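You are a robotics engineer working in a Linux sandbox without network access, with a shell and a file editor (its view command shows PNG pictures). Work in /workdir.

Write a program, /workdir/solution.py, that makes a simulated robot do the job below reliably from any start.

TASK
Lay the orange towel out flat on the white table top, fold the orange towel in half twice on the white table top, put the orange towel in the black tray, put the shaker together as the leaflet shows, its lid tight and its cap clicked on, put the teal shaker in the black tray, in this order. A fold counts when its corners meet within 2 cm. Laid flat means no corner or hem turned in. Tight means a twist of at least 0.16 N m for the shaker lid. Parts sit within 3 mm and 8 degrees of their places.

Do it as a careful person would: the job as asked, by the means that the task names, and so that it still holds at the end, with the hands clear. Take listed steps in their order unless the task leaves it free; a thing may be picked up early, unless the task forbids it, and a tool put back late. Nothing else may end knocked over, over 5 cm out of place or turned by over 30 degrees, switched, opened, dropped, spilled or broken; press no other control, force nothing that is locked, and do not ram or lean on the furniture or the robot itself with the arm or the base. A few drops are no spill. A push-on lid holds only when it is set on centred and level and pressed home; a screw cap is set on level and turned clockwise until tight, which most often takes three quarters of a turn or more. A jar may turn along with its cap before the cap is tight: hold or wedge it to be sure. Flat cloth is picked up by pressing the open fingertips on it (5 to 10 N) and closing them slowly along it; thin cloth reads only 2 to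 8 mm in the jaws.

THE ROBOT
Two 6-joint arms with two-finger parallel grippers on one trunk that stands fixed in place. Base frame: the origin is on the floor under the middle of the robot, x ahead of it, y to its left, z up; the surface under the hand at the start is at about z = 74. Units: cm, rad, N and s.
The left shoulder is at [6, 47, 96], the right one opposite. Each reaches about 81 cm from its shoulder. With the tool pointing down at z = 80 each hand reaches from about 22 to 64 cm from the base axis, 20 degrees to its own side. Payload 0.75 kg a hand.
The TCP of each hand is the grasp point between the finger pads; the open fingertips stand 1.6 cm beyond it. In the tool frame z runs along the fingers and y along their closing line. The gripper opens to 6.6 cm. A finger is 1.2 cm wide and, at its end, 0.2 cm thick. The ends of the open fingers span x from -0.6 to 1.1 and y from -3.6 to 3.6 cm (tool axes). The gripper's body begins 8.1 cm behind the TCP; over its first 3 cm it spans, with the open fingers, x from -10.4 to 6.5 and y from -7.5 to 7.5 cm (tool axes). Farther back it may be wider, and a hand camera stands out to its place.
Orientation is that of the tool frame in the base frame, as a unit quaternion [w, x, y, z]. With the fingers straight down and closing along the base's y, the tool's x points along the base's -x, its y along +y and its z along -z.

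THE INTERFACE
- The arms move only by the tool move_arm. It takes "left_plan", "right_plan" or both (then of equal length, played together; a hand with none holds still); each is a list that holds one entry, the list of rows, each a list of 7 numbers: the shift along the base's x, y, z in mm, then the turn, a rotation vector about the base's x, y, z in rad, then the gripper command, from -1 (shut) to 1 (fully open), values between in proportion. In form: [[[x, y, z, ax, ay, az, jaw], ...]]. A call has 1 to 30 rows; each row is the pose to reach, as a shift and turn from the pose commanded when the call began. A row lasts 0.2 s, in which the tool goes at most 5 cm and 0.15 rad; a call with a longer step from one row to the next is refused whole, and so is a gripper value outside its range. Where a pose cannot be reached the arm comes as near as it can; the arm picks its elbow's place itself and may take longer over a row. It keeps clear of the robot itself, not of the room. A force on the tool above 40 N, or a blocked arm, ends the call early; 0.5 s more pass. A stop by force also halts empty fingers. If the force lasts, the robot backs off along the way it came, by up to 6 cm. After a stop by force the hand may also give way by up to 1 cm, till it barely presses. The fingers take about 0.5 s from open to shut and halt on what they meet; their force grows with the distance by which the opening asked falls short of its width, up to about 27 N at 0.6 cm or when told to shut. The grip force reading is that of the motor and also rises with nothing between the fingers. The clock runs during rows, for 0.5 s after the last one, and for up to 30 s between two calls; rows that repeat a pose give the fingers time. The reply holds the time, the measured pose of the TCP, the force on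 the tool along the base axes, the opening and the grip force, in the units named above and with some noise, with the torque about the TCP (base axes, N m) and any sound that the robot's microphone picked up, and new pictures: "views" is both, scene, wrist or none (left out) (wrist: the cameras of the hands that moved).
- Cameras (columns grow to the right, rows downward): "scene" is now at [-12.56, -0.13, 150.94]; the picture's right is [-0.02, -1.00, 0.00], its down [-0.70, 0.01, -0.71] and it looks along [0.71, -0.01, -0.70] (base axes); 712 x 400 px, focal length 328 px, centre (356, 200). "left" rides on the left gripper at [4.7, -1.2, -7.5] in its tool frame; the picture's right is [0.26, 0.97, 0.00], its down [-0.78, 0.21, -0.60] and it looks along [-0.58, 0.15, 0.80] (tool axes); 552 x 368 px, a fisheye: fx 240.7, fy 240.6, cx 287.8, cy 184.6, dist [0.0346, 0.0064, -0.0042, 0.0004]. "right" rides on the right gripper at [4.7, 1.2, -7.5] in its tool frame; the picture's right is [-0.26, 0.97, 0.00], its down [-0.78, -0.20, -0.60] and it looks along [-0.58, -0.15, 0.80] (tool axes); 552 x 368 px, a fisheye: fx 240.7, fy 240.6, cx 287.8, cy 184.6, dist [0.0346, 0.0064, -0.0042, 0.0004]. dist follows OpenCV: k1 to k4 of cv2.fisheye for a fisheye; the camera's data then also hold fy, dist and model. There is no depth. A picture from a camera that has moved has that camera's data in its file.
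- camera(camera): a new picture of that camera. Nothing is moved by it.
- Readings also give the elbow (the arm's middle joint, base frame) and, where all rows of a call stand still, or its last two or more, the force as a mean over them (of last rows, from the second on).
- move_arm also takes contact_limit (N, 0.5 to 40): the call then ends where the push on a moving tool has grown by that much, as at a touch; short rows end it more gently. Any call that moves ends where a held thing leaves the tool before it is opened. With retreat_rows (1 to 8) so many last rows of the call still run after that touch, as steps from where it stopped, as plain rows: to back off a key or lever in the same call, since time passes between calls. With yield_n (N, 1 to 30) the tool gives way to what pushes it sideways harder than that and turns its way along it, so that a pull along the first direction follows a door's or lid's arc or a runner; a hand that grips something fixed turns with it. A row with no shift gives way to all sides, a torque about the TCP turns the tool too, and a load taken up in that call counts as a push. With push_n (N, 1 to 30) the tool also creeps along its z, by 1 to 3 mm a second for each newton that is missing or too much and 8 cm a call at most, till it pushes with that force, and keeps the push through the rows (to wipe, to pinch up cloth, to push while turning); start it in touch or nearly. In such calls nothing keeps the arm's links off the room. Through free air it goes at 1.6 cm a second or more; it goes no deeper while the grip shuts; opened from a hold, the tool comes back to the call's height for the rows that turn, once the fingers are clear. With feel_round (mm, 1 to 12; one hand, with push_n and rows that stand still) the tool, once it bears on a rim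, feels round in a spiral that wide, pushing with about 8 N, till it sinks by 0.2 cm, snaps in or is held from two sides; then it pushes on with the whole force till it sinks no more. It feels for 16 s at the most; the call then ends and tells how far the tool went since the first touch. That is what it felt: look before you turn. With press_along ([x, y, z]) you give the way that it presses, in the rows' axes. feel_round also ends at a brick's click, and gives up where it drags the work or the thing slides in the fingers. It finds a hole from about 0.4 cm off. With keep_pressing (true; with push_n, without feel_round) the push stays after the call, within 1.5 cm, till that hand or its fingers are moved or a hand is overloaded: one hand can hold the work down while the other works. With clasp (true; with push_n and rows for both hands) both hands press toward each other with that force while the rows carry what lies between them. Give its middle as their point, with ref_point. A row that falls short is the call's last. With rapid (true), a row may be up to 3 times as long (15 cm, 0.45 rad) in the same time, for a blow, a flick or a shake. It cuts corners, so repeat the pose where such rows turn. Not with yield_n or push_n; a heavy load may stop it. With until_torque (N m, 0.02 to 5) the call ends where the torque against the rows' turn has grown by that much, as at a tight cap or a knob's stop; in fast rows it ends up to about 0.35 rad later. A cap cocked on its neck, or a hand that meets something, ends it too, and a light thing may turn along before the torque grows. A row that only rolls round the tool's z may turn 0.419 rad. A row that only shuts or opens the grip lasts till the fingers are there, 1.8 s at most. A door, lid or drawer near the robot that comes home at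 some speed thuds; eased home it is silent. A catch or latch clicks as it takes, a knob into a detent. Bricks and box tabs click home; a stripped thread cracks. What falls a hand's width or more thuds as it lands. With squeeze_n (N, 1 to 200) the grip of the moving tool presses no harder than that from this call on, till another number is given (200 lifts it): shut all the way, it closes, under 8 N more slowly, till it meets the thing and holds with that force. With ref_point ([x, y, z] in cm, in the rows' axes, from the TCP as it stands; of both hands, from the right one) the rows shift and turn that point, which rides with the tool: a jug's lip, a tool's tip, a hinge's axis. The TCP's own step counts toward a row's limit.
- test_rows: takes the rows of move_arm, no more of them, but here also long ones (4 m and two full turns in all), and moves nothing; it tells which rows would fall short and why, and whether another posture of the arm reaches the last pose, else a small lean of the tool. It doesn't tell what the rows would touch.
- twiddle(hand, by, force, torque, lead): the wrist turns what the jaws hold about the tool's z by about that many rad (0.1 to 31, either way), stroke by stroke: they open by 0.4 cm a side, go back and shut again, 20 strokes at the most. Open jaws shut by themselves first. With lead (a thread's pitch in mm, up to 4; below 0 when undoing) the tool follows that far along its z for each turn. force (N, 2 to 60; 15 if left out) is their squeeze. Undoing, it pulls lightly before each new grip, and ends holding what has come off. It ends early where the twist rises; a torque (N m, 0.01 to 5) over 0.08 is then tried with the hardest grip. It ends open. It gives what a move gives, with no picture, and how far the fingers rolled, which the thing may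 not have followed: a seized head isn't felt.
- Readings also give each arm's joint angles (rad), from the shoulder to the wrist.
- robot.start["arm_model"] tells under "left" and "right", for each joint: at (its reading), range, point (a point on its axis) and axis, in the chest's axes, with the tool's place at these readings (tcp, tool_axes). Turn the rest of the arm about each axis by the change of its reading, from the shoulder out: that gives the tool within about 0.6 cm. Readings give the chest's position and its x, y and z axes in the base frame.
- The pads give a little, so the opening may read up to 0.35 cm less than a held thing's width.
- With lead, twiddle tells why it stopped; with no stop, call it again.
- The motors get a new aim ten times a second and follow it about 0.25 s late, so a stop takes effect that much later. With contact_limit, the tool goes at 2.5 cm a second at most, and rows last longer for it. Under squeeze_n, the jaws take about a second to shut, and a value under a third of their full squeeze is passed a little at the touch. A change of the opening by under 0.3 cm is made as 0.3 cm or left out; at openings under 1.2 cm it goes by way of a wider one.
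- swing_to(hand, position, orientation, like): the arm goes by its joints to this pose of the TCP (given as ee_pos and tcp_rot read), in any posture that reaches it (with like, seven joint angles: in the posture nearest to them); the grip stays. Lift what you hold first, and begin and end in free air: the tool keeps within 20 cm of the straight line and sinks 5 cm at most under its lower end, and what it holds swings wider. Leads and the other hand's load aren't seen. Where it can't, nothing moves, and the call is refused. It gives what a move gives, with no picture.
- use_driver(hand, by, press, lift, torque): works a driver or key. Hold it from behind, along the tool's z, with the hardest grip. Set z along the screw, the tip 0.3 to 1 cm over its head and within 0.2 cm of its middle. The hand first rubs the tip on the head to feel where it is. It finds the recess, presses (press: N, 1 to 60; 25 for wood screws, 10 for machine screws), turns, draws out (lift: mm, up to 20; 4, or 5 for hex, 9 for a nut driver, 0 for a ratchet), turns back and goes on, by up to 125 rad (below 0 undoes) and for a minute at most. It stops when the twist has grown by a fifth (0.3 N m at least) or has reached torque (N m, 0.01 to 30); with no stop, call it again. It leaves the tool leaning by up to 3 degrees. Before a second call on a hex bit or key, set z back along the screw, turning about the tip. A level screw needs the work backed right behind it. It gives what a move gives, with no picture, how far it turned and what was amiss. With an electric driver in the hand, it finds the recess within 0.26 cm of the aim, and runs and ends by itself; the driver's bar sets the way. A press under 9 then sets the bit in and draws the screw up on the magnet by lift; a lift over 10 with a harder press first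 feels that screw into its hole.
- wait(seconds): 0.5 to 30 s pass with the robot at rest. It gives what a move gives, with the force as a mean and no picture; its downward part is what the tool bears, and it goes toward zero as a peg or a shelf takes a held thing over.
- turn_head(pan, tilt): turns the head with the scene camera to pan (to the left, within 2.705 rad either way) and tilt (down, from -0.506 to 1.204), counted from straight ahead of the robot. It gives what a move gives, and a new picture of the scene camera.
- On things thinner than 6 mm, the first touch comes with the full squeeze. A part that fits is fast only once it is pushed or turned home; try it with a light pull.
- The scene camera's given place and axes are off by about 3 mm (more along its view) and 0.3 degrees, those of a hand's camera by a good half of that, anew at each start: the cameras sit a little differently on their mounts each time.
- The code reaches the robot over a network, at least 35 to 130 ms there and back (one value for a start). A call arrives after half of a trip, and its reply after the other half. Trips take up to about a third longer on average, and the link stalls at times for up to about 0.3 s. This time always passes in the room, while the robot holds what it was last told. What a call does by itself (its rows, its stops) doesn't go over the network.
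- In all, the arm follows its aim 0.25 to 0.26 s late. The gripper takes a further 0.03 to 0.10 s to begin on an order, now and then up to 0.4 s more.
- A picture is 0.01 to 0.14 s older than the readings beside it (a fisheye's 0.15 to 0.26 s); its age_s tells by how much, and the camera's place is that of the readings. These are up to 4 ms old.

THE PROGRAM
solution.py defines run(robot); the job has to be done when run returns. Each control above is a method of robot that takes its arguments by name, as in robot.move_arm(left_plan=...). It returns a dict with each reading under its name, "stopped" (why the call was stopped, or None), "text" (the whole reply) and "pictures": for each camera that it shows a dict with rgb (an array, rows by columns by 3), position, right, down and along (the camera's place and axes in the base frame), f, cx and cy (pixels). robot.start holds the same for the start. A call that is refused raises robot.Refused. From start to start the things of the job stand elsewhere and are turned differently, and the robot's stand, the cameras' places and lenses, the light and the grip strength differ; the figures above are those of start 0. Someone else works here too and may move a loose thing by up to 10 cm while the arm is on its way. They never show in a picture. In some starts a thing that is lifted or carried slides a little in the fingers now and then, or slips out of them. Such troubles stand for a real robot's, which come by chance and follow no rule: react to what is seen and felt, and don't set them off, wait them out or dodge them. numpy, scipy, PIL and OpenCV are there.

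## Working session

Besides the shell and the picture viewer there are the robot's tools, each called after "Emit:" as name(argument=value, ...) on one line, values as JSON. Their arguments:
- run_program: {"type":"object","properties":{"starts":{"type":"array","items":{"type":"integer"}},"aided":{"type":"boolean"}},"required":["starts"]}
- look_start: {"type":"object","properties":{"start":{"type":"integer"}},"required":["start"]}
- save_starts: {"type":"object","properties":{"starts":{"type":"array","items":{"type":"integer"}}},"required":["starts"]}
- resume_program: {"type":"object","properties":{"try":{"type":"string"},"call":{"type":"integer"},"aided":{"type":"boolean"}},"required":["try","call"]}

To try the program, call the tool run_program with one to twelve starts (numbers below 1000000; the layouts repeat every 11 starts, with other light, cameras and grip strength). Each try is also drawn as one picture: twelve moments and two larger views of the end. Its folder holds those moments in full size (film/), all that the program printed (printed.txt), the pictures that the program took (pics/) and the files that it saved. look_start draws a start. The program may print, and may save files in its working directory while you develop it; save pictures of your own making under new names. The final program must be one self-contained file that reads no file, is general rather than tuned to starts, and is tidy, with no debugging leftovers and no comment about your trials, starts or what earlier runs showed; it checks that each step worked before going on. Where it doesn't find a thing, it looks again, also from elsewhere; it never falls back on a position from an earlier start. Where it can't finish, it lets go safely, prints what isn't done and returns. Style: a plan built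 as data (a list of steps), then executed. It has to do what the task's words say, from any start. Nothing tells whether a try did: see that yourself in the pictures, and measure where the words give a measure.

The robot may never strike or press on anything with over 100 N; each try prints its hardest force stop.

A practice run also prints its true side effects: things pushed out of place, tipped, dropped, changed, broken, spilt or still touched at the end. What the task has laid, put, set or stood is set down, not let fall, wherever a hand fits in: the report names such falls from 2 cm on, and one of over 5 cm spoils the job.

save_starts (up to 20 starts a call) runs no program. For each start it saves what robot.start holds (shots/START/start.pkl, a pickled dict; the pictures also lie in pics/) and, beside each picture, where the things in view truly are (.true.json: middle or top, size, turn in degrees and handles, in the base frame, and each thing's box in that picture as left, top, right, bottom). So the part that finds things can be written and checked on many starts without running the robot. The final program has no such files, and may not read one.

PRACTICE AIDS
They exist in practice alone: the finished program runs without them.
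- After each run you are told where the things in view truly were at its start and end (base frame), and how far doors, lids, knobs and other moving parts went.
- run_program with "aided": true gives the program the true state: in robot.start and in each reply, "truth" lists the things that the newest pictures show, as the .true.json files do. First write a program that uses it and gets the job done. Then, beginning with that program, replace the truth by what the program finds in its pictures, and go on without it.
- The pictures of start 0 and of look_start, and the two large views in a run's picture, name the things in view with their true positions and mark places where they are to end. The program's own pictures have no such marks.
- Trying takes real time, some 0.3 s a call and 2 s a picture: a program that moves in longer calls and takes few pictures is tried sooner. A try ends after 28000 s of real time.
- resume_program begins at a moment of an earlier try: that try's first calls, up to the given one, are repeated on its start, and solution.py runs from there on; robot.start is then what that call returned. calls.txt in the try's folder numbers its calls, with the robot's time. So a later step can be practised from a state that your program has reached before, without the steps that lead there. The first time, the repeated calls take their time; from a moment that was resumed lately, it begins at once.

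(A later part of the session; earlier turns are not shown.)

```bash
cd /workdir && wc -l src/* && cat src/h_shaker.py
```

```text
   162 src/a_core.py
   410 src/b_rig.py
   232 src/c_see.py
   230 src/d_bench.py
   197 src/e_parts.py
   228 src/f_towel.py
   633 src/g_cloth.py
   419 src/h_shaker.py
   111 src/i_plan.py
  2622 total


# ---------------------------------------------------------------- building the shaker

# part: how high its foot is over the table where it meets the bottle, and where it sits
SEATS = {BALL: (15.0, 14.3), RING: (15.0, 12.75), STRAINER: (15.0, 14.2), LID: (15.1, 14.35), CAP: (18.35, 17.25)}
HOPS = [(0.0, 0)] * 2 + [(0.15, way) for way in (0, 180, 90, 270)] + [(0.3, way) for way in (45, 225, 135, 315)]
THREAD = (0.7, 9.4)       # the lid goes down by so many cm, in so many rad
TIGHT = 0.175             # N m
WAIST, CHEST = 7.0, 10.0  # how high the bottle is held while it is built, and while it is carried


def site(bench):
    """Where the shaker is built: the left hand reaches it from above, the right one from the side."""
    return zone_point(bench, 7.0, 8.0, 0.0)


def print_bearing(view, foot):
    """The bearing at which the bottle's column of figures stands."""
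    bearings, heights = bearing(view.p - foot) + np.arange(-66, 67), np.arange(2.05, 12.5, 0.1)
    wall = foot + BOTTLE.radius * np.array([heading(b) for b in bearings]) + heights[:, None, None] * UP
    red = view.sample(view.rgb[..., 0].astype(np.float32), view.project(wall))
    figures = np.cos(2 * np.pi * (heights - 3.1) / 2.09) @ (red - ndimage.gaussian_filter1d(red, 10, axis=0))
    return float(bearings[np.argmax(ndimage.gaussian_filter1d(figures, 13, mode="constant"))])


def stand_bottle(job):
    """Stand the bottle at the site, its figures turned to where the right hand will come from."""
    bench, spot = job.bench, site(job.bench)
    make_room(job, PARTS[1:])
    for _ in range(3):
        bench.park()
        scene, wanted = job.rig.scene(), 0.0
        if BOTTLE in bench.places and bench.spot_again(BOTTLE, scene) is not None:
            wanted = wrap(job.rig.right.outward(spot) + 170 - print_bearing(scene, bench.places[BOTTLE]))
            if at_site(job) and abs(wanted) < 35:
                return
        pick(job, BOTTLE)
        R = turned_for(job, spot, wanted)
        if R is None:
            raise Trouble("the bottle cannot be stood where the shaker is to be built")
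        put_down(job, spot, R)


def at_site(job):
    return BOTTLE in job.bench.places and norm(job.bench.places[BOTTLE] - site(job.bench)) < 3


def side_pose(arm, foot, height, back=0.0):
    """The hand lying nearly level, round the bottle's body or so far short of it."""
    outward = arm.outward(foot)
    R = tool(outward, 80 - 1.7 * np.clip(height - WAIST, 0, 3))
    return foot + height * UP - PAD * R[:, 0] - back * heading(outward), R


def hold_bottle(job):
    """Take the standing bottle from the side with the right hand, and press it onto the table."""
    rig, bench, arm = job.rig, job.bench, job.rig.right
    for _ in range(4):
        find_bottle(job)
        foot = bench.places[BOTTLE]
        if arm.q[4] > 0:
            bench.go(arm, side_pose(arm, foot, 23, 11)[0], tool(arm.outward(foot), 35), opening=FULL_OPENING)
            rig.swing(arm, *side_pose(arm, foot, 23, 11))
        for back in (8, 8, 4):
            rig.settle(arm, *side_pose(arm, foot, WAIST, back), within=0.15)
            view = rig.look(arm)
            before, foot = foot, bench.spot_again(BOTTLE, view)
            if foot is None or back == 4 and norm(foot - before) > 1.0:
                break
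            if back == 8:
                job.eye = print_bearing(view, foot) + 75.5
        else:
            rig.settle(arm, *side_pose(arm, foot, WAIST), within=0.15, speed=4)
            if clasp_bottle(job):
                rig.steer(arm, arm.bearing_down(6.0), 4)
                return
        release_bottle(job)
        bench.park(arm)
    raise Trouble("the right hand does not get hold of the bottle")


def find_bottle(job):
    bench = job.bench
    if BOTTLE not in bench.places or LID not in job.fitted and bench.spot_again(BOTTLE, job.rig.scene()) is None:
        if not bench.find_parts(bench.look_around(), [BOTTLE]):
            raise Trouble("the bottle is not to be found")


def clasp_bottle(job):
    job.rig.grip([job.rig.right], 0.0, rows=5, squeeze_n=200)
    return has_bottle(job)


def has_bottle(job):
    return job.rig.right.holding and abs(job.rig.right.opening - 2 * BOTTLE.radius) < 0.4


def open_round_bottle(job):
    rig, arm = job.rig, job.rig.right
    rig.steer(arm, arm.bearing_down(0.0), 3)
    rig.grip([arm], FULL_OPENING, rows=6)


def release_bottle(job):
    arm = job.rig.right
    open_round_bottle(job)
    job.rig.move(arm, arm.p - 7 * heading(arm.outward(arm.p)), speed=5)


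def bottle_foot(job):
    """The table point under the mouth of the held bottle."""
    return at(job.rig.right.p + job.rig.right.R @ job.mouth, TABLE)


def seat_of(job, part):
    """How high the part's foot is once it is on."""
    sunk = THREAD[0] * min(job.screwed / THREAD[1], 1.0) if part is LID else 0.0
    return 0.0 if part is BOTTLE else SEATS[part][1] - sunk


def look_from_above(job, height=BOTTLE.height):
    """The left hand's view of the bottle's top, from where it brings the parts."""
    arm, foot = job.rig.left, job.bench.places[BOTTLE]
    R = tool(arm.outward(foot))
    job.bench.go(arm, foot + (height + 2.5) * UP - R @ TIPS, R, opening=FULL_OPENING)
    return job.rig.look(arm)


def look_inside(job):
    """How bright the bottle's floor is, seen straight down its mouth, against the table."""
    arm, foot = job.rig.left, bottle_foot(job)
    R = tool(arm.outward(foot) + 80)
    job.bench.go(arm, foot + 27.5 * UP - R @ (arm.camera_p - [0.8, 0, 0]), R)
    view = job.rig.look(arm)
    green = view.rgb[..., 1].astype(np.float32)
    floor = foot + 2 * UP + np.linspace(0.3, 1.8, 8)[:, None, None] * Part.CIRCLE
    return float(view.sample(green, view.project(floor)).mean() / np.median(green[labelled(view) == WHITE]))


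def outline_of(job, part):
    """The shape that a part shows once it is on the bottle, and how high that shape's foot is."""
    return (COLLAR, SEATS[RING][1]) if part is STRAINER else (part, seat_of(job, part))


def find_mouth(job):
    """Have the left hand's camera find the top of the held bottle; tell how far that has shifted in the grip."""
    bench, right = job.bench, job.rig.right
    top = next(part for part in (LID, STRAINER, BOTTLE) if part in job.fitted + [BOTTLE])
    shape, foot = outline_of(job, top)
    view = look_from_above(job, seat_of(job, top) + top.height)
    seen = shape.fit(view, bench.places[BOTTLE] + foot * UP, reach=0.8, fine=0.01)[0]
    if shape.match(view, seen)[0] < 0.6:
        return np.inf
    bench.places[BOTTLE] = at(seen, TABLE)
    before, job.mouth = job.mouth, right.R.T @ (at(seen, TABLE + BOTTLE.height) - right.p)
    return 0.0 if before is None else norm(job.mouth - before)


def steady_bottle(job):
    """Have the right hand hold the bottle upright, and know where its top is."""
    bench = job.bench
    if has_bottle(job) and job.mouth is not None:
        if job.fitted[-1:] == [STRAINER] or find_mouth(job) < 0.55:       # the strainer hides the mouth
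            return
    if has_bottle(job):
        bench.park()
        release_bottle(job)
    make_room(job, [part for part in job.loose() if part is not BOTTLE])
    bench.park()
    hold_bottle(job)
    job.mouth = None
    if find_mouth(job) > 0:
        raise Trouble("the bottle's top is not to be made out")


def sight_held(job, adopt=True):
    """Find how the part sits between the fingers: the view, its foot, and by how much it has tipped."""
    arm, (part, foot, axes) = job.rig.left, job.held
    view, (p, R) = job.rig.look(arm), arm.pose()
    shifts = np.c_[R.T, np.zeros((3, 3))]
    tipping = np.r_[-np.cross(0.3 * R[:, 1], part.tips * UP), 0.3 * R[:, 1]]
    plain = part.fit(view, p + R @ foot, R @ axes, shifts[:2], reach=0.7, fine=0.01)
    slid = part.fit(view, *plain, shifts if part is BALL else np.vstack([shifts, tipping]), reach=1.0, fine=0.01)
    tipped = np.degrees(norm(logm(slid[1] @ plain[1].T)))
    best = slid if part.match(view, *slid)[0] > part.match(view, *plain)[0] + 0.04 else plain
    if adopt:
        if part.match(view, *best)[0] < (0.4 if part is BALL else 0.55):
            raise Trouble(f"the {part.name} does not sit well in the fingers")
        job.held = (part, R.T @ (best[0] - p), R.T @ best[1])
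    return view, best[0], tipped


def level(job, R):
    """This tool, tipped so that the held part stands upright."""
    return expm(np.cross(R @ job.held[2][:, 2], UP)) @ R


def bring(job, part):
    """Fetch a part and hold it up beside the bottle's mouth; give the tool's axes for putting it on."""
    arm = job.rig.left
    pick(job, part)
    outward = arm.outward(bottle_foot(job))
    beside = bottle_foot(job) + 12.5 * heading(outward + 90)
    R = turn(UP, outward - bearing(-arm.R[:, 0])) @ arm.R
    carry(job, beside + 1.5 * UP - R @ job.held[1], R)
    view, foot, _ = sight_held(job)
    if part is RING:
        swing = wrap(job.eye - ring_eye(view, foot))
        R = turn(UP, np.clip(swing, -165, 165)) @ R
    carry(job, beside + (SEATS[part][0] + 2.5) * UP - R @ job.held[1], R)
    sight_held(job)
    return R


def set_on(job, R):
    """Lower the held part onto its seat, trying again a hair to each side if it stops short."""
    rig, arm, part = job.rig, job.rig.left, job.held[0]
    entry, seat = SEATS[part]

    def pose(height):
        axes = level(job, R)
        if part is BALL:          # the fingertips stay out of the mouth, where they could not open
            height = max(height, BOTTLE.height + 0.35 + TIP - job.held[1][2])
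        return bottle_foot(job) + height * UP + hop - axes @ job.held[1], axes

    def lower(heights, lag):
        for height in heights:
            rig.creep(arm, *pose(height))
            if not holds(arm, part):
                raise Trouble(f"the {part.name} slipped from the fingers")
            if arm.p[2] > pose(height)[0][2] + lag:
                return False
        return True

    for distance, way in HOPS:
        hop = distance * heading(way)
        for _ in range(3):
            rig.move(arm, *pose(entry + 2.6), speed=6)
            lower(entry + np.array([2.0, 1.5, 1.0, 0.55]), 1.0)
            if norm((arm.p - pose(entry)[0])[:2]) < 0.1:
                break
        entered = lower(entry + np.array([0.15, -0.25, -0.6]), 0.4)
        if entered and part is RING:
            entered = sight_held(job, adopt=False)[2] < 7.0
        if entered:
            deepest = seat - (0.0 if part is BALL else 0.35)
            lower(np.linspace(entry - 0.6, deepest, 2 + int(2 * (entry - seat)))[1:], 0.55)
            if arm.p[2] < pose(seat)[0][2] + 0.4:
                return
        rig.move(arm, at(arm.p, pose(entry + 2.6)[0][2]), speed=3)
        sight_held(job)
    raise Trouble(f"the {part.name} does not go on")


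def leave(job):
    """Let go of the part that sits on the bottle."""
    rig, arm, part = job.rig, job.rig.left, job.held[0]
    if part is not BALL:
        rig.steer(arm, arm.bearing_down(2.0), 3)
    rig.grip([arm], gape(part), rows=4)
    job.held = None
    rig.move(arm, *arm.reaching(at(arm.tips, TABLE + SEATS[part][0] + part.height + 1.0), arm.R), speed=4)


def roll(job, angle, speed=0.12, **options):
    """Turn only the left wrist, to this angle; less is clockwise."""
    arm = job.rig.left
    return job.rig.steer(arm, np.r_[arm.aim[:5], angle], 1 + int(abs(angle - arm.aim[5]) / speed), **options)


def stroke(job):
    """Turn the gripped lid on; tell the twist that it ends with, over that of its free run."""
    rig, arm = job.rig, job.rig.left
    free = [0.11]
    while arm.q[5] > -2.3:
        before = arm.q[5]
        ran = roll(job, max(before - 0.6, -2.6), 0.05, until_torque=0.25)
        job.screwed += before - arm.q[5]
        twists = [rig.reply["left_moment"][2]]
        if ran and twists[0] < np.mean(free) + 0.1:
            free.append(twists[0])
            continue
        for _ in range(5):
            roll(job, arm.aim[5] - 0.04, 0.02)
            twists.append(rig.reply["left_moment"][2])
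        if np.mean(twists[2:]) - np.mean(free) > TIGHT:
            return np.mean(twists[2:]) - np.mean(free)
    return 0.0


def screw_lid(job):
    """Turn the lid clockwise by its spout, stroke by stroke, until it resists."""
    rig, arm = job.rig, job.rig.left
    steady_bottle(job)
    for _ in range(5):
        roll(job, 2.6)
        R = tool(bearing(-arm.R[:, 0]))
        p = grip_pose(LID, bottle_foot(job) + seat_of(job, LID) * UP, R)
        rig.move(arm, p + 1.8 * UP, R, opening=gape(LID))
        if rig.sink(arm, p, R) and rig.grip([arm], 0.0, rows=4) and holds(arm, LID):
            rig.steer(arm, arm.bearing_down(7.0), 3)
            before, job.twist = job.screwed, stroke(job)
            if job.twist and job.screwed < 0.6 * THREAD[1]:       # it binds too early: it is cocked
                roll(job, 2.6, 0.05)
                job.screwed, job.twist = before, 0.0
        rig.grip([arm], gape(LID), rows=3)
        rig.move(arm, p + 2.5 * UP, R=tool(bearing(-arm.R[:, 0])), speed=5)
        if job.twist:
            break
    roll(job, 0.0)


def lid_is_tight(job):
    return job.twist > TIGHT and sits(job, LID)


def press_cap(job):
    rig, arm = job.rig, job.rig.left
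    for force in (10, 15, 20, 25, 30):
        if "snap" not in rig.heard:
            rig.steer(arm, arm.bearing_down(force), 5)
    if "snap" not in rig.heard:
        raise Trouble("the cap does not click")


def fit(job, part):
    """Put the next part on the bottle."""
    steady_bottle(job)
    if part is BALL and job.empty is None:
        job.empty = look_inside(job)
    R = bring(job, part)
    job.rig.heard = ""
    set_on(job, R)
    if part is CAP:
        press_cap(job)
    leave(job)


def sits(job, part):
    """Whether the left hand's camera shows the part in its place."""
    if part is BALL:
        there = look_inside(job) > job.empty + 0.01
    else:
        shape, foot = outline_of(job, part)
        seat = bottle_foot(job) + foot * UP
        view = look_from_above(job, max(BOTTLE.height, seat_of(job, part) + part.height))
        seen = shape.fit(view, seat, reach=0.6)[0]
        there = norm(seen - seat) < 0.55 and shape.match(view, seen)[0] > (0.62 if shape is COLLAR else 0.5)
    if there and part not in job.fitted:
        job.fitted.append(part)
    return there


def tray_spot(job):
    """The spot in the far half of the tray that lies clearest of its rim and of the towel."""
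    bench, scene = job.bench, job.rig.scene()
    bench.follow_tray(scene)
    grid = Grid.around(bench.tray[0], 22, 0.25)
    towel = grid.seen(scene, labelled(scene) == ORANGE, TABLE + 2.5) > 0.5
    towel = cv2.morphologyEx(towel.astype(np.uint8), cv2.MORPH_OPEN, disc(2))
    room = np.minimum(ndimage.distance_transform_edt(1 - towel) * grid.step, -bench.off_tray(grid.points) - 1.0)
    own = (grid.points - bench.tray[0]) @ turn(UP, bench.tray[1])
    score = np.where(own[..., 0] > 6, np.minimum(room, 5.5) + 0.02 * own[..., 0] - 0.01 * abs(own[..., 1]), -9)
    best = np.unravel_index(np.argmax(score), room.shape)
    return grid.points[best] + TRAY_FLOOR * UP


def stow_shaker(job):
    """Carry the shaker by its body to the free end of the tray."""
    rig, bench, arm = job.rig, job.bench, job.rig.right

    def carry_along(points):
        going = rig.follow({arm: [side_pose(arm, point, grasp) for point in points]}, speed=7)
        bench.places[BOTTLE] = at(arm.p + PAD * arm.R[:, 0], TABLE)
        if not going or not has_bottle(job):
            raise Trouble("the shaker slipped from the fingers")

    bench.park()
    if not has_bottle(job):
        if BOTTLE in bench.places and bench.off_tray(bench.places[BOTTLE]) < 0:
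            return
        hold_bottle(job)
    start = at(arm.p + PAD * arm.R[:, 0], TABLE)
    open_round_bottle(job)
    rig.settle(arm, *side_pose(arm, start, CHEST), speed=3, within=0.15)
    if not clasp_bottle(job):
        raise Trouble("the right hand lost the shaker")
    grasp, spot = arm.p[2] - TABLE, tray_spot(job)
    way = np.linspace(start, at(spot, TABLE), 13)
    carry_along(way + np.where(bench.off_tray(way) > 10, 1.5, 5.0)[:, None] * UP)
    middle = bench.tray[0]
    again = tray_spot(job)
    if norm(bench.tray[0] - middle) > 2.5:
        spot = again
        carry_along([at(spot, TABLE + 5.0)])
    carry_along([spot + 1.0 * UP])
    rig.move(arm, *side_pose(arm, spot - 0.7 * UP, grasp), speed=2, free=False)
    release_bottle(job)


def shaker_in_tray(job):
    bench = job.bench
    bench.park()
    scene = job.rig.scene()
    bench.follow_tray(scene)
    foot = BOTTLE.fit(scene, bench.places[BOTTLE] + TRAY_FLOOR * UP, reach=2.0)[0]
    match, sight = BOTTLE.match(scene, foot)
    return match > 0.7 and sight > 0.25 and bench.off_tray(foot) < -BOTTLE.radius


def drop_shaker(job):
    """Stand the shaker down if the right hand still holds it, and take that hand away."""
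    arm = job.rig.right
    if has_bottle(job):
        foot = at(arm.p + PAD * arm.R[:, 0], TABLE)
        job.rig.move(arm, *side_pose(arm, foot, min(arm.p[2] - TABLE, CHEST - 0.7)), speed=2, free=False)
    if arm.q[4] < 0:
        release_bottle(job)
```

```bash
cd /workdir && cat src/g_cloth.py
```

```text
# ---------------------------------------------------------------- handling the towel

MARGIN = 1.5              # a hem is pinched so far from its corner

# So many layers are pinched at an edge: from this opening, so far in, with this pin, and these rolls at first and last.
EDGE_PINCHES = {1: (3.6, 2.0, 1.1, 8.0, 8.0), 2: (4.8, 4.1, 2.7, 10.0, 18.0), 3: (5.0, 2.5, 1.5, 15.0, 20.0)}


class Pinch:
    """How a hand takes hold of cloth: where its fingertips meet, and from which opening.

    At an edge one finger rests on the cloth. The hand shifts by `pin` as it closes, so that this
    finger stays put, and it rolls, so that the other one sweeps along the table and under all layers.
    """

    def __init__(self, spot, R, opening, pin, rolls=(0.0, 0.0), layers=1, base=TABLE):
        self.spot, self.R, self.opening, self.pin, self.rolls = spot, R, opening, pin, rolls
        self.layers, self.base = layers, base           # how many layers it takes, and the height that they lie on

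    def pose(self, up=0.0, share=0.0):
        """The hand with its fingertips so far above what they touch, and closed by this share."""
        opening = (1 - share) * self.opening
        R = turn(np.cross(self.pin, UP), np.interp(share, (0, 0.6), self.rolls)) @ self.R
        p = self.spot - (1 - share) * self.pin - R @ TIPS
        stack = max(0.8 * CLOTH * (self.layers - 1 + (self.layers == 3)) - opening * abs(R[2, 1]), 0.0)
        return p + (self.base + stack + up - lowest_tip(p, R, opening)) * UP, R

    def fits(self, bench, arm):
        points = hand_points(*self.pose(), self.opening)
        off_tray = bench.off_tray(points[points[:, 2] < TABLE + 3])
        return (bench.room(points).min() > 0.5 and (off_tray.min() > 0.6 or off_tray.max() < -1.8)
                and all(arm.reaches(*self.pose(*stage), 0.6) for stage in ((-0.6, 0.6), (-0.6, 0), (7, 0), (2.5, 1))))


def corner_pinches(bench, arm, corner):
    """The ways for this hand to take the corner, each with its cost; the hand keeps off the leaflet at the back."""
    outward, zone = arm.outward(corner.point), bench.zone()
    for off in range(-180, 180, 15) if norm((corner.point - arm.kin.shoulder)[:2]) < 72 else ():
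        yaw = bearing(corner.inward) + off
        swing = abs(wrap(yaw - outward))
        closing = heading(yaw + 90) * np.sign(heading(yaw + 90) @ corner.inward)
        edgewise = min(1.0, 1.42 * closing @ corner.inward)
        for lean in range(0, 37 if swing < 40 else 13, 4) if swing < 150 else ():
            pinch = Pinch(corner.point + (1.8 + 0.7 * edgewise) * corner.inward,
                          tool(yaw, lean, yaw + 180 * (swing > 90)), 5.5 - 1.9 * edgewise, 1.2 * edgewise * closing)
            points = hand_points(*pinch.pose(), pinch.opening) - zone
            overhang = max((points[:, 0] - 0.3 * points[:, 2]).max() - TOWEL[1] - 2.5, 0)
            yield (0.01 * lean + 0.001 * (swing + abs(off)) + 0.3 * (off % 45 > 0) + 0.3 * edgewise + 0.1 * overhang,
                   pinch)


def corner_pinch(bench, arm, corner):
    """The best way for this hand to take the corner; None if there is none."""
    options = sorted(corner_pinches(bench, arm, corner), key=lambda option: option[0])
    return next((pinch for _, pinch in options if pinch.fits(bench, arm)), None)


def edge_pinch(bench, arm, edge, inward, along, layers=1, rolling=(1.0, 0.5, 0.0), base=TABLE):
    """A pinch across the edge at this spot, the hand leant `along` it as the reach asks; None if there is none."""
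    opening, inset, pin, *rolls = EDGE_PINCHES[layers]
    pinches = (Pinch(edge + inset * inward, tool(bearing(along), lean), opening, pin * inward, share * np.array(rolls),
                     layers, base) for share in rolling for lean in range(0, 31, 3))
    return next((pinch for pinch in pinches if pinch.fits(bench, arm)), None)


def hem_pinch(bench, arm, corner, inward, **options):
    """A pinch across the long hem, just beside this hand's corner of it; None if there is none."""
    along = np.cross(UP, inward) * -arm.sign * np.sign(inward[0])
    return edge_pinch(bench, arm, corner.point + MARGIN * along, inward, along, **options)


def has_cloth(arm):
    return 0.1 < arm.opening < 3.0


def pinch_up(job, pinches):
    """Press the open fingertips on the cloth, close them slowly and lift."""
    rig = job.rig
    for arm, pinch in pinches.items():
        rig.move(arm, *pinch.pose(1.5), opening=pinch.opening)
    rig.follow({arm: [pinch.pose(1.5)] for arm, pinch in pinches.items()})
    rig.follow({arm: [pinch.pose(-0.6)] for arm, pinch in pinches.items()}, speed=2, free=False)
    for _ in range(3):
        shut = min(1 - arm.opening / pinch.opening for arm, pinch in pinches.items())
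        shares = np.minimum(1, np.arange(max(shut, 0) + 0.1, 1.25, 0.1))
        if rig.send({arm: (arm.aims([(*pinch.pose(-0.6, share), None) for share in shares]),
                           [jaw_for(pinch.opening * (1 - share)) for share in shares])
                     for arm, pinch in pinches.items()}, free=False, squeeze_n=200):
            break
    rig.follow({arm: [(arm.p + 2.5 * UP, arm.R)] for arm in pinches}, speed=5)


def take(job, corners, pinch_at, layers=1):
    """Pinch the towel at these corners, {arm: corner}, aiming anew from close by; give the corners as seen there.

    A hand that misses tries again.
    """
    def pinches(outlines):
        options = {arm: corners[arm] and pinch_at(arm, corners[arm], outline) for arm, outline in outlines.items()}
        if not all(options.values()):
            raise Trouble("a corner of the towel cannot be got at")
        return options

    corners, empty = dict(corners), list(corners)
    for _ in range(3):
        for arm, pinch in pinches(dict.fromkeys(empty)).items():
            job.bench.go(arm, *pinch.pose(6.0), opening=FULL_OPENING)
        outlines = {arm: Outline(job.bench, job.rig.look(arm), Grid.around(corners[arm].point, 12), layers * CLOTH)
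                    for arm in empty}
        corners.update({arm: outlines[arm].tip(-corners[arm].inward, corners[arm].point) for arm in empty})
        pinch_up(job, pinches(outlines))
        for arm in empty:
            job.twists[arm] = wrap(bearing(-arm.R[:, 0]) - bearing(corners[arm].inward))
        empty = [arm for arm in empty if not has_cloth(arm)]
        if not empty:
            return corners
    raise Trouble("a corner of the towel was missed")


def take_corners(job, corners):
    take(job, corners, lambda arm, corner, _: corner_pinch(job.bench, arm, corner))


def take_hem(job, corners, inward, **options):
    corners = take(job, corners, lambda arm, corner, _: hem_pinch(job.bench, arm, corner, inward, **options))
    job.twists = {arm: -45 * arm.sign for arm in corners}
    return corners


def open_on_cloth(job, arms, opening, onward):
    """Open slowly, the lower finger keeping its height."""
    shares = np.arange(1, 7) / 6
    job.rig.send({arm: (arm.aims([(arm.p + share * (opening / 2 * abs(arm.R[2, 1]) * UP + 0.5 * onward), arm.R, None)
                                  for share in shares]), [jaw_for(share * opening) for share in shares])
                  for arm in arms})


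def let_go(job, arms, onward=np.zeros(3)):
    """Open, slip out from under the hem and rise."""
    open_on_cloth(job, arms, 4.5, onward)
    job.rig.follow({arm: [arm.reaching(arm.tips + out * onward + up * UP, arm.R) for out, up in ((2.0, 1), (2.5, 6))]
                    for arm in arms}, speed=4)


def tow(job, routes, speed=8.0):
    """Move hands that hold cloth."""
    ran = job.rig.follow(routes, speed=speed)
    if not ran and any(norm(arm.p - poses[-1][0]) > 1.2 for arm, poses in routes.items()):
        raise Trouble("a hand with the towel did not get to its place")
    if not all(has_cloth(arm) for arm in routes):
        raise Trouble("the towel slipped from the fingers")


def slide(job, spots, shift, height, yaw=0.0):
    """Press the open fingertips down to this height at these spots, {arm: spot}, and draw the towel along."""
    def poses(share, up):
        return {arm: [arm.touching(at(spot + share * shift, TABLE + up), yaw)] for arm, spot in spots.items()}

    if any(job.bench.hand_room(*pose, 5.5) < 0.5 for share in (0, 1) for pose, in poses(share, height).values()):
        raise Trouble("there is no room to slide the towel")
    for arm, (pose,) in poses(0, 6.0).items():
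        job.bench.go(arm, *pose, opening=5.5)
    job.rig.follow(poses(0, height + 2.0))
    for share in (0, 1):
        job.rig.follow(poses(share, height), speed=2.5, free=False)
    job.rig.follow(poses(1, 6.0), speed=4)


def survey(job, height=CLOTH):
    """The towel's outline with the free hands out of the picture."""
    job.bench.park()
    return Outline(job.bench, job.rig.scene(), WORK, height)


# ---------------------------------------------------------------- spreading the towel

def zone_point(bench, x, y, z):
    """A point counted from the middle of the near edge of the towel's stretch."""
    return bench.zone() + [x, TOWEL[0] / 2 + y, z]


def true_corners(outline, flaw=1.2):
    return sorted((corner for corner in outline.corners() if corner.flaw < flaw), key=lambda corner: corner.flaw)


def trail(job, arm):
    """Hang the towel from one hand and trail its lowest point, always a corner, onto the table; give that."""
    side = arm.sign
    hang, way = at((job.bench.zone()[0] + 7, -13 * side), TABLE), heading(70 * side)

    def over(along, up):
        return arm.touching(hang + along * way + up * UP)

    lift = 44 if job.bench.off_tray(arm.tips) < 0 else 12           # drawn over the rim, it would drag the tray
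    first = arm.tips + 4 * side * heading(90) + lift * UP
    tow(job, {arm: [arm.touching(first), over(22, 46), over(12, 57), over(0, 57)]}, speed=11)
    job.rig.call("wait", seconds=1.5)
    spots, cloth, _ = hanging(job.rig.scene(), arm.tips, heading(bearing(hang)))
    length = np.clip(arm.tips[2] - spots[cloth][:, 2].min(initial=arm.tips[2]), 30, 52)
    tow(job, {arm: [over(0, length + 1), over(12, length - 4), over(32, length - 19)]})
    return Outline(job.bench, job.rig.scene()).tip(-way)


def tow_abreast(job, places, span, way, speed=8.0):
    """Move both hands through (x, z, lean), each turned as its corner will lie: the cloth between (0) or beyond (1)."""
    routes = {arm: [] for arm in job.rig.arms}
    for arm, (x, z, *lean) in itertools.product(routes, places):
        point = zone_point(job.bench, x, arm.sign * span / 2, z)
        swing = wrap(job.twists[arm] - arm.sign * (90 - 45 * way) - arm.outward(point))
        routes[arm].append(arm.touching(point, arm.outward(point) + np.clip(swing, -150, 150), *lean))
    tow(job, routes, speed)


def stretch(job, way):
    """Lift the towel with both hands and part them until it is taut; give how far apart they then are."""
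    left, right = job.rig.arms
    tow(job, {arm: [(arm.p + max(TABLE + 9 - arm.tips[2], 0) * UP, arm.R)] for arm in job.rig.arms})
    apart = norm((left.tips - right.tips)[:2])
    for span in (26.0, 29.0, 32.0, 35.0, 37.5, 39.5, 41.0, 42.5, 44.0, 46.5, 49.0, 51.0, 52.5):
        if span > min(apart - 3, 37):
            tow_abreast(job, [(18, 31.5)], span, way)
            apart = norm(left.tips - right.tips)
            if apart < span - 0.9:
                break
    return apart


def lay_tips(job):
    """Trail the two corners that hang from the taut diagonal onto the table, the nearer one on top.

    That corner ends a long hem from the farther hand, so the other hand lets go to take it.
    """
    left, right = job.rig.arms
    middle, span = (left.tips + right.tips) / 2, norm(left.tips - right.tips) - 0.5
    job.rig.call("wait", seconds=1.5)
    arm = left if front_flap(job.rig.scene(), middle) > 0 else right
    tow_abreast(job, [(-3.0, 30.0)], span, 0)
    job.rig.call("wait", seconds=1.0)
    tow_abreast(job, [(-2.5, 25.0), (7.0, 20.5), (20.0, 13.5)], span, 0)
    tow(job, {arm: [arm.touching(zone_point(job.bench, 27.0, 18.0 * arm.sign, 2.5), -90 * arm.sign)]}, speed=6)
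    let_go(job, [arm])
    return {arm: survey(job).tip(heading(180 - 25 * arm.sign))}


def lay(job, lean):
    """Draw the held hem taut, touch the lower one down and draw the held one on over it, toward the robot."""
    span = stretch(job, 1) - 0.3
    if not TOWEL[0] - 9 < span < TOWEL[0] + 1:
        raise Trouble("the hands do not hold a long hem")
    inside = max((TOWEL[0] - span) / 2, 1.0)
    length, end = TOWEL[1] - inside, inside - 0.8 + 0.04 * lean
    touch = end + length + 3.0
    tow_abreast(job, [(touch + 4, length + 4)], span, 1, speed=7)
    job.rig.call("wait", seconds=1.5)
    tow_abreast(job, [(touch + 4, length + 2), (touch - 9, length - 4), (end + 4, 2.8, lean), (end, 1.0, lean)],
                span, 1)
    let_go(job, job.rig.arms, heading(180) * (lean > 0))


def take_any_corner(job, outline):
    """Pinch the corner that is easiest to get at; give the hand that holds it."""
    rig, bench = job.rig, job.bench
    corners = true_corners(outline, 2.0) + [outline.tip(heading(way)) for way in range(0, 360, 30)]
    options = sorted(((corner.flaw + cost + 0.3 * (arm is rig.left), arm, corner, pinch) for arm in rig.arms
                      for corner in corners if corner for cost, pinch in corner_pinches(bench, arm, corner)),
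                     key=lambda option: option[0])
    arm, corner = next(((arm, corner) for _, arm, corner, pinch in options if pinch.fits(bench, arm)), (None, None))
    if arm is None:
        raise Trouble("no edge of the towel can be got at")
    take_corners(job, {arm: corner})
    return arm


def take_top(job, stack):
    """Pinch only the top layer of the folded towel, beside its corner; give the hand that did, or None."""
    for arm in job.rig.arms[::-1]:
        pinch = edge_pinch(job.bench, arm, stack.upper + MARGIN * stack.ahead, stack.inward, stack.ahead,
                           rolling=[0.0], base=stack.top - 1.5 * LAYER)
        if pinch:
            job.bench.go(arm, *pinch.pose(5.0), opening=pinch.opening)
            pinch_up(job, {arm: pinch})
            job.twists[arm] = wrap(bearing(stack.ahead) - bearing(stack.ahead + stack.inward))
            return arm
    return None


def hold_diagonal(job, arm):
    """From one held corner, get two opposite ones into the hands and draw the towel taut between them."""
    rig, bench = job.rig, job.bench
    for _ in range(3):
        other = rig.other(arm)
        take_corners(job, {other: trail(job, arm)})
        if stretch(job, 0) > np.hypot(*TOWEL) - 4.5:
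            return
        tow_abreast(job, [(14, 31.5)], 24, 0)
        rig.grip([arm], 4.5, rows=6)
        bench.park(arm)
        arm = other
    raise Trouble("no opposite corners of the towel came to hand")


def clean_hems(job, outline):
    """The long hems that can be taken as the towel lies, the near one first: (corners, the way inward)."""
    corners = outline.four_corners()
    for a, b, way in ((corners[0], corners[3], 1), (corners[1], corners[2], -1)):
< truncated lines 308-316 >
...relaid
    box, hem = outline.rectangle(), next(clean_hems(job, outline), None)
    job.relaid += 1
    if relaid < 3 and hem and outline.area > (1200 if relaid else 900):
        take_hem(job, *hem)
    elif relaid < 1 and measures(box, (13.0, 19.0), (41.0, 48.0)):      # folded once: upright hands take the top layer
        ends = dict(zip(job.rig.arms, corners_of(box)[::3]))
        take_hem(job, ends, axes_of(box)[0], rolling=[0.0], base=TABLE + CLOTH)
    else:
        job.relaid = 0
        arm = job.stack and take_top(job, gauge(job)) or take_any_corner(job, outline)
        if not has_cloth(arm):
            raise Trouble("the towel's top layer was missed")
        job.stack = None
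        hold_diagonal(job, arm)
        take_corners(job, lay_tips(job))
    lay(job, 25 if job.relaid else 0)


def corners_of(box):
    return [Corner(point, unit([box[k - 1] - point, box[k - 3] - point]), 0.0) for k, point in enumerate(box)]


def sides(box):
    return np.linalg.norm(box - np.roll(box, -1, 0), axis=1)


def axes_of(box):
    """The ways ahead and to the left along the towel."""
    across = unit(box[0] + box[1] - box[2] - box[3])
    return np.cross(across, UP), across


def measures(box, depth, length):
    """Whether there is an oblong, and its sides lie within these limits."""
    return box is not None and all(low < side < high for side, (low, high) in zip(sides(box), [depth, length] * 2))


def is_flat(job):
    outline = survey(job)
    box = outline.box()
    return (measures(box, (28.0, 30.5), (42.9, 45.8)) and outline.area > 1250
            and job.bench.off_zone(box).max() < 3.5 and job.bench.inset_at(box).min() > 0.5)


def drop_cloth(job):
    """Lower whatever cloth the hands hold onto the table and let it go."""
    arms = [arm for arm in job.rig.arms if has_cloth(arm)]
    high = [arm for arm in arms if arm.tips[2] > TABLE + 6]
    if high:
        job.rig.follow({arm: [arm.touching(zone_point(job.bench, x, 12 * arm.sign * (len(arms) - 1), z))
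                              for x, z in ((22, min(arm.tips[2] - TABLE, 25)), (6, 3))] for arm in high}, speed=8)
    if arms:
        let_go(job, arms)


# ---------------------------------------------------------------- folding the towel

SKEW = 1.1                # the first fold's upper layer lies this far left, as the second fold takes up less of it


class Flap:
    """The part of the towel that a hand turns over onto a corner."""

    def __init__(self, arm, corner, onward, inward, aside, half, layers, leans):
        self.arm, self.corner, self.layers = arm, corner, layers
        self.onward, self.inward = onward, inward       # the way the flap goes, and along its hem from the corner
        self.aside, self.half = aside, half             # from the corner to the fingers, and to the fold
        self.leans = leans                              # of the hand: over the fold, halfway down, at the end
        self.radius = half - 5.6 + 0.6 * layers         # from the fold to the fingertips
        self.slack = 0.3 + 0.7 * layers                 # what the flap gains in length as it sinks

    def pose(self, along, up, lean):
        point = self.corner + self.aside * self.inward + (along - self.half) * self.onward + up * UP
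        return self.arm.touching(point, bearing(self.inward), lean, bearing(-self.onward))

    def swung(self, angle, lean):
        return self.pose(*self.radius * heading(angle)[:2], lean)

    def rising(self):
        arc = ((155, 0.0), (130, 0.0), (110, 0.5), (90, 1.0))[self.layers - 1:]
        return [self.swung(angle, share * self.leans[0]) for angle, share in arc]

    def halfway(self):
        return [self.swung(48, self.leans[1])]

    def falling(self):
        return [self.swung(24, (self.leans[1] + self.leans[2]) / 2 if self.layers == 1 else 0.8 * self.leans[2])]

    def landing(self):
        return [self.pose(self.radius + more, 0.6 + 0.8 * self.layers, self.leans[2])
                for more in (1.4 * self.layers - 1.3, self.slack)]

    def smoothing(self):
        """The open hand goes on, and its rear finger strokes the curled end down."""
        up = 0.1 + 1.3 * self.layers
        first = self.pose(max(self.half - 1.0, self.radius + self.slack + 0.7), up + 0.7, 0.5 * self.leans[2])
        return [first] + [self.pose(self.half + beyond, z, 0) for beyond, z in ((1.0, up), (2.4, up), (2.6, 7.0))]

    def excess(self, bench, view):
        """Find the corner anew, and tell by how much the part that lies still exceeds a half; None if not seen."""
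        grid = Grid.around(self.corner - 0.5 * self.half * self.onward, 0.5 * self.half + 9)
        corner = Outline(bench, view, grid, self.layers * CLOTH).tip(unit(self.onward - self.inward), self.corner)
        fold = Outline(bench, view, grid, 2 * self.layers * CLOTH).tip(unit(-self.onward - 0.5 * self.inward),
                                                                       self.corner - self.half * self.onward)
        if corner is None or fold is None:
            return None
        self.corner = corner.point
        return (corner.point - fold.point) @ self.onward - self.half


def lay_flaps(job, flaps):
    tow(job, {flap.arm: flap.falling() + flap.landing() for flap in flaps}, speed=5)
    open_on_cloth(job, [flap.arm for flap in flaps], 3.0 + 0.5 * flaps[0].layers, flaps[0].onward)
    job.rig.follow({flap.arm: flap.smoothing() for flap in flaps}, speed=4)


def seen_box(job, layers):
    outline = survey(job, layers * CLOTH)
    box = outline.box() if layers == 1 else outline.rectangle()
    if box is None:
        raise Trouble("the towel's corners are not to be made out")
    return box


def fold_lengthwise(job):
    """Both hands take the far corners and lay them on the near ones."""
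    rig, box = job.rig, seen_box(job, 1)
    ahead, across = axes_of(box)
    job.relaid, job.stack = 0, None
    taken = take_hem(job, dict(zip(rig.arms, corners_of(box)[1:3])), -ahead)
    outline, flaps = Outline(job.bench, rig.scene()), []
    for arm, point in zip(rig.arms, box[::3]):
        corner, inward = outline.tip(unit(arm.sign * across - ahead), point), -arm.sign * across
        aside = (arm.tips - taken[arm].point) @ inward - arm.sign * SKEW - 0.25
        flaps.append(Flap(arm, corner.point if corner else point, -ahead, inward, aside, 14.5, 1, (0, 14, 28)))
    tow(job, {flap.arm: flap.rising() for flap in flaps}, speed=6)
    for flap in flaps:
        flap.radius = 8.25 + 1.1 * np.clip(flap.excess(job.bench, rig.look(flap.arm)) or 2.5, 0.5, 4.2)
    for left_to_try in range(4, -1, -1):
        tow(job, {flap.arm: flap.halfway() for flap in flaps}, speed=5)
        excesses = [flap.excess(job.bench, rig.look(flap.arm)) or 0.0 for flap in flaps]
        misses = [0.0 if abs(excess) < 0.7 else excess for excess in excesses]
        if not any(misses) or not left_to_try:
            break
        for flap, miss in zip(flaps, misses):
            flap.radius = np.clip(flap.radius + np.clip(1.1 * miss, -2.2, 1.5), 6.5, 13.4)
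        if min(misses) < 0:       # too much is up, so some is laid back
            tow(job, {flap.arm: [flap.swung(angle, 0) for angle in (90, 130, 90)] for flap in flaps}, speed=6)
    lay_flaps(job, flaps)


def inspect(job, stack, arms):
    """Look down on the stack from close by, with the first of these hands that gets there."""
    rig, bench = job.rig, job.bench
    for arm, way, back in itertools.product(arms, (stack.ahead, stack.ahead + stack.inward, stack.inward), (0.5, 1.5)):
        R = tool(bearing(way), -6)
        p = at(stack.point, stack.top + 12.0) - back * unit(way) - R @ arm.camera_p
        if arm.reaches(p, R, 0.3) and bench.hand_room(p, R, FULL_OPENING) > 1.0:
            bench.go(arm, p + 2 * UP, R, opening=FULL_OPENING)
            rig.move(arm, p, R, hold=2)
            stack.read(rig.look(arm))
            return stack
    raise Trouble("the towel's corners cannot be looked at")


def is_strip(job):
    box = survey(job, 2 * CLOTH).rectangle()
    if not measures(box, (13.2, 15.3), (42.5, 46.3)):
        return False
    ahead, across = axes_of(box)
    return all(inspect(job, Stack(point, ahead, -arm.sign * across, 2), [arm]).meets()
               for arm, point in zip(job.rig.arms, box[::3]))


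def take_end(job, corner, ahead, inward, side, layers):
    """Pinch all layers of an end of the folded towel, so far from its near corner; give that corner as seen there."""
    def pinch_at(arm, corner, outline):
        middle = corner.point + side * ahead
        edge = outline and outline.edge(middle, -inward)
        return edge_pinch(job.bench, arm, middle if edge is None else edge, inward, ahead, layers)

    arm = job.rig.right
    corner = take(job, {arm: corner}, pinch_at, layers)[arm]
    if arm.opening < 0.19 * layers:
        raise Trouble("not all layers of the towel came to hand")
    return corner


def fold_crosswise(job):
    """The right hand takes the strip's end, draws the other end within its reach, and lays the one on the other."""
    rig, arm, box = job.rig, job.rig.right, seen_box(job, 2)
    ahead, across = axes_of(box)
    overhang = max(job.bench.near - box[:, 0].min(), 0.0)
    cramped = not edge_pinch(job.bench, arm, box[3] + 6.0 * ahead - 0.4 * across, across, ahead, 2, rolling=[1.0])
    if cramped or overhang > 1.5:
        spots = [corner.point + 5.5 * corner.inward for corner in corners_of(box)[1:3]]
        slide(job, dict(zip(rig.arms, spots)), overhang * ahead + 2.5 * cramped * across, 0.5)
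        box = seen_box(job, 2)
        ahead, across = axes_of(box)
    taken = take_end(job, corners_of(box)[3], ahead, across, 6.0, 2)
    start, aside = at(arm.tips, TABLE), (arm.tips - taken.point) @ ahead - 0.3
    goal = max(job.bench.tray_edge(TOWEL[1] / 2) + 26.5, -7.0)
    tow(job, {arm: [arm.touching(start - back * across + up * UP, bearing(ahead))
                    for back, up in ((1, 6), (7, 10), (start[1] - goal + 35.3, 12))]}, speed=6)
    corner = Outline(job.bench, rig.scene(), WORK, 2 * CLOTH).tip(
        unit(across - ahead), box[0] + (goal - box[0][1]) * across)
    if corner is None:
        raise Trouble("the left end of the towel is not to be seen")
    flap = Flap(arm, corner.point, across, ahead, aside, 22.0, 2, (55, 55, 18))
    tow(job, {arm: flap.rising()}, speed=6)
    for stage in (flap.halfway, flap.falling):
        tow(job, {arm: stage()}, speed=5)
        flap.excess(job.bench, rig.scene())
    lay_flaps(job, [flap])
    square_up(job)


def gauge(job):
    """Find the twice folded towel on the table or in the tray, and look at its corners from close by."""
    job.stack = None
    outline = seen_with_tray(job)
    box = outline.rectangle()
    stowed = box is not None and job.bench.off_tray(box.mean(0)) < 0
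    if stowed:
        box = np.roll(box, 1, 0)                    # the towel's own corners come first
    if not measures(box, (13.0, 18.5), (19.5, 27.0)):
        raise Trouble("the towel does not lie folded in four")
    ahead, across = axes_of(box)
    job.stack = inspect(job, Stack(box[0], ahead, -across, 4, TRAY_FLOOR * stowed), job.rig.arms[::-1])
    job.stack.halved = stowed or sides(box)[3] < TOWEL[0] / 2 + 1.15
    if stowed:                                      # there the first fold faces the head
        job.stack.infer_lower(Outline(job.bench, outline.view, WORK, TRAY_FLOOR + CLOTH))
    return job.stack


def tug(job, stack):
    """Draw the top layer's corner out onto the others."""
    arm = take_top(job, stack)
    if arm is None:
        return
    if has_cloth(arm):
        beside = np.clip(1.5 * (stack.corners().mean(0) - stack.upper) @ stack.ahead + 0.2, -1.5, 1.5)
        shift = beside * stack.ahead - (stack.shortfall() + 0.3) * stack.inward
        start = at(arm.tips, stack.top) - arm.R @ TIPS
        route = [(start + share * shift + up * UP, arm.R) for share, up in ((0.3, 2.2), (1, 1.5), (1, 0.6))]
        job.rig.follow({arm: route}, speed=4)
    let_go(job, [arm], -0.7 * stack.inward)


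def square_up(job):
    """The outer layer of a fold takes the longer way round, so it may end short; then it is drawn out."""
    stack = gauge(job)
    for _ in range(3):
        if stack.gap() < 1.5 or not stack.halved or not 0.8 < stack.shortfall() < 4.2:
            break
        tug(job, stack)
        stack = gauge(job)


def is_folded(job):
    stack = job.stack or gauge(job)
    return stack.floor == TABLE and stack.meets()


def trailing(start, way, goal, goal_way, lead=12.0):
    """Places and headings for a hand that trails the folded towel round a bend."""
    first, last = start - lead * way, goal - lead * goal_way
    knots = np.array([first, first + 13 * way, last - 7 * goal_way, last])
    t = np.linspace(0, 1, 11)[:, None]
    ways = unit(np.hstack([(1 - t) ** 2, 2 * t * (1 - t), t ** 2]) @ np.diff(knots, axis=0))
    return np.hstack([(1 - t) ** 3, 3 * t * (1 - t) ** 2, 3 * t ** 2 * (1 - t), t ** 3]) @ knots + lead * ways, ways


def stow_towel(job):
    """Trail the folded towel by its last fold over the tray's rim, so that its layers stay as they lie."""
    rig, bench, arm, box = job.rig, job.bench, job.rig.right, seen_box(job, 3)
    ahead, across = axes_of(box)
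    job.stack = None
    take_end(job, corners_of(box)[3], ahead, across, 7.3, 3)
    bench.follow_tray(rig.scene())
    (middle, along), start = bench.tray, at(arm.tips, TABLE)
    goal = middle + 10.5 * heading(along)
    points, ways = trailing(start + 1.5 * across, -across, goal, heading(along))
    heights = np.minimum(7.5, 2.8 + 2.2 * np.arange(len(points))[::-1])
    tow(job, {arm: [arm.touching(point + up * UP, bearing(way) + 90, 20, bearing(-way))
                    for point, way, up in zip(points, ways, heights)]}, speed=5)
    let_go(job, [arm], 0.7 * heading(along))
    push_back(job)
    square_up(job)


def seen_with_tray(job):
    job.bench.park()
    scene = job.rig.scene()
    job.bench.follow_tray(scene)
    return Outline(job.bench, scene, WORK, 3.5 * CLOTH)


def push_back(job):
    """Slide the towel to the near end of the tray, so that the far end is left to the shaker."""
    points = seen_with_tray(job).points
    if len(points) == 0:
        raise Trouble("the towel is not to be seen")
    middle, axes = job.bench.tray[0], turn(UP, job.bench.tray[1])
    own = (points - middle) @ axes
    tail = own[own[:, 0] < own[:, 0].min() + 7]
    end = np.array([own[:, 0].min(), (tail[:, 1].min() + tail[:, 1].max()) / 2, 0.0])
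    shift = [3.2 - TRAY[0] / 2, 0.0, 0.0] - end
    if shift[0] < -1.5:
        slide(job, {job.rig.right: middle + axes @ (end + [4.5, 0.0, 0.0])}, axes @ shift, TRAY_FLOOR + 1.1,
              bearing(-axes @ shift))


def towel_in_tray(job):
    outline, stack = seen_with_tray(job), job.stack
    return (270 < outline.area < 430 and job.bench.off_tray(outline.points).max() < 0.5
            and stack is not None and stack.meets())
```

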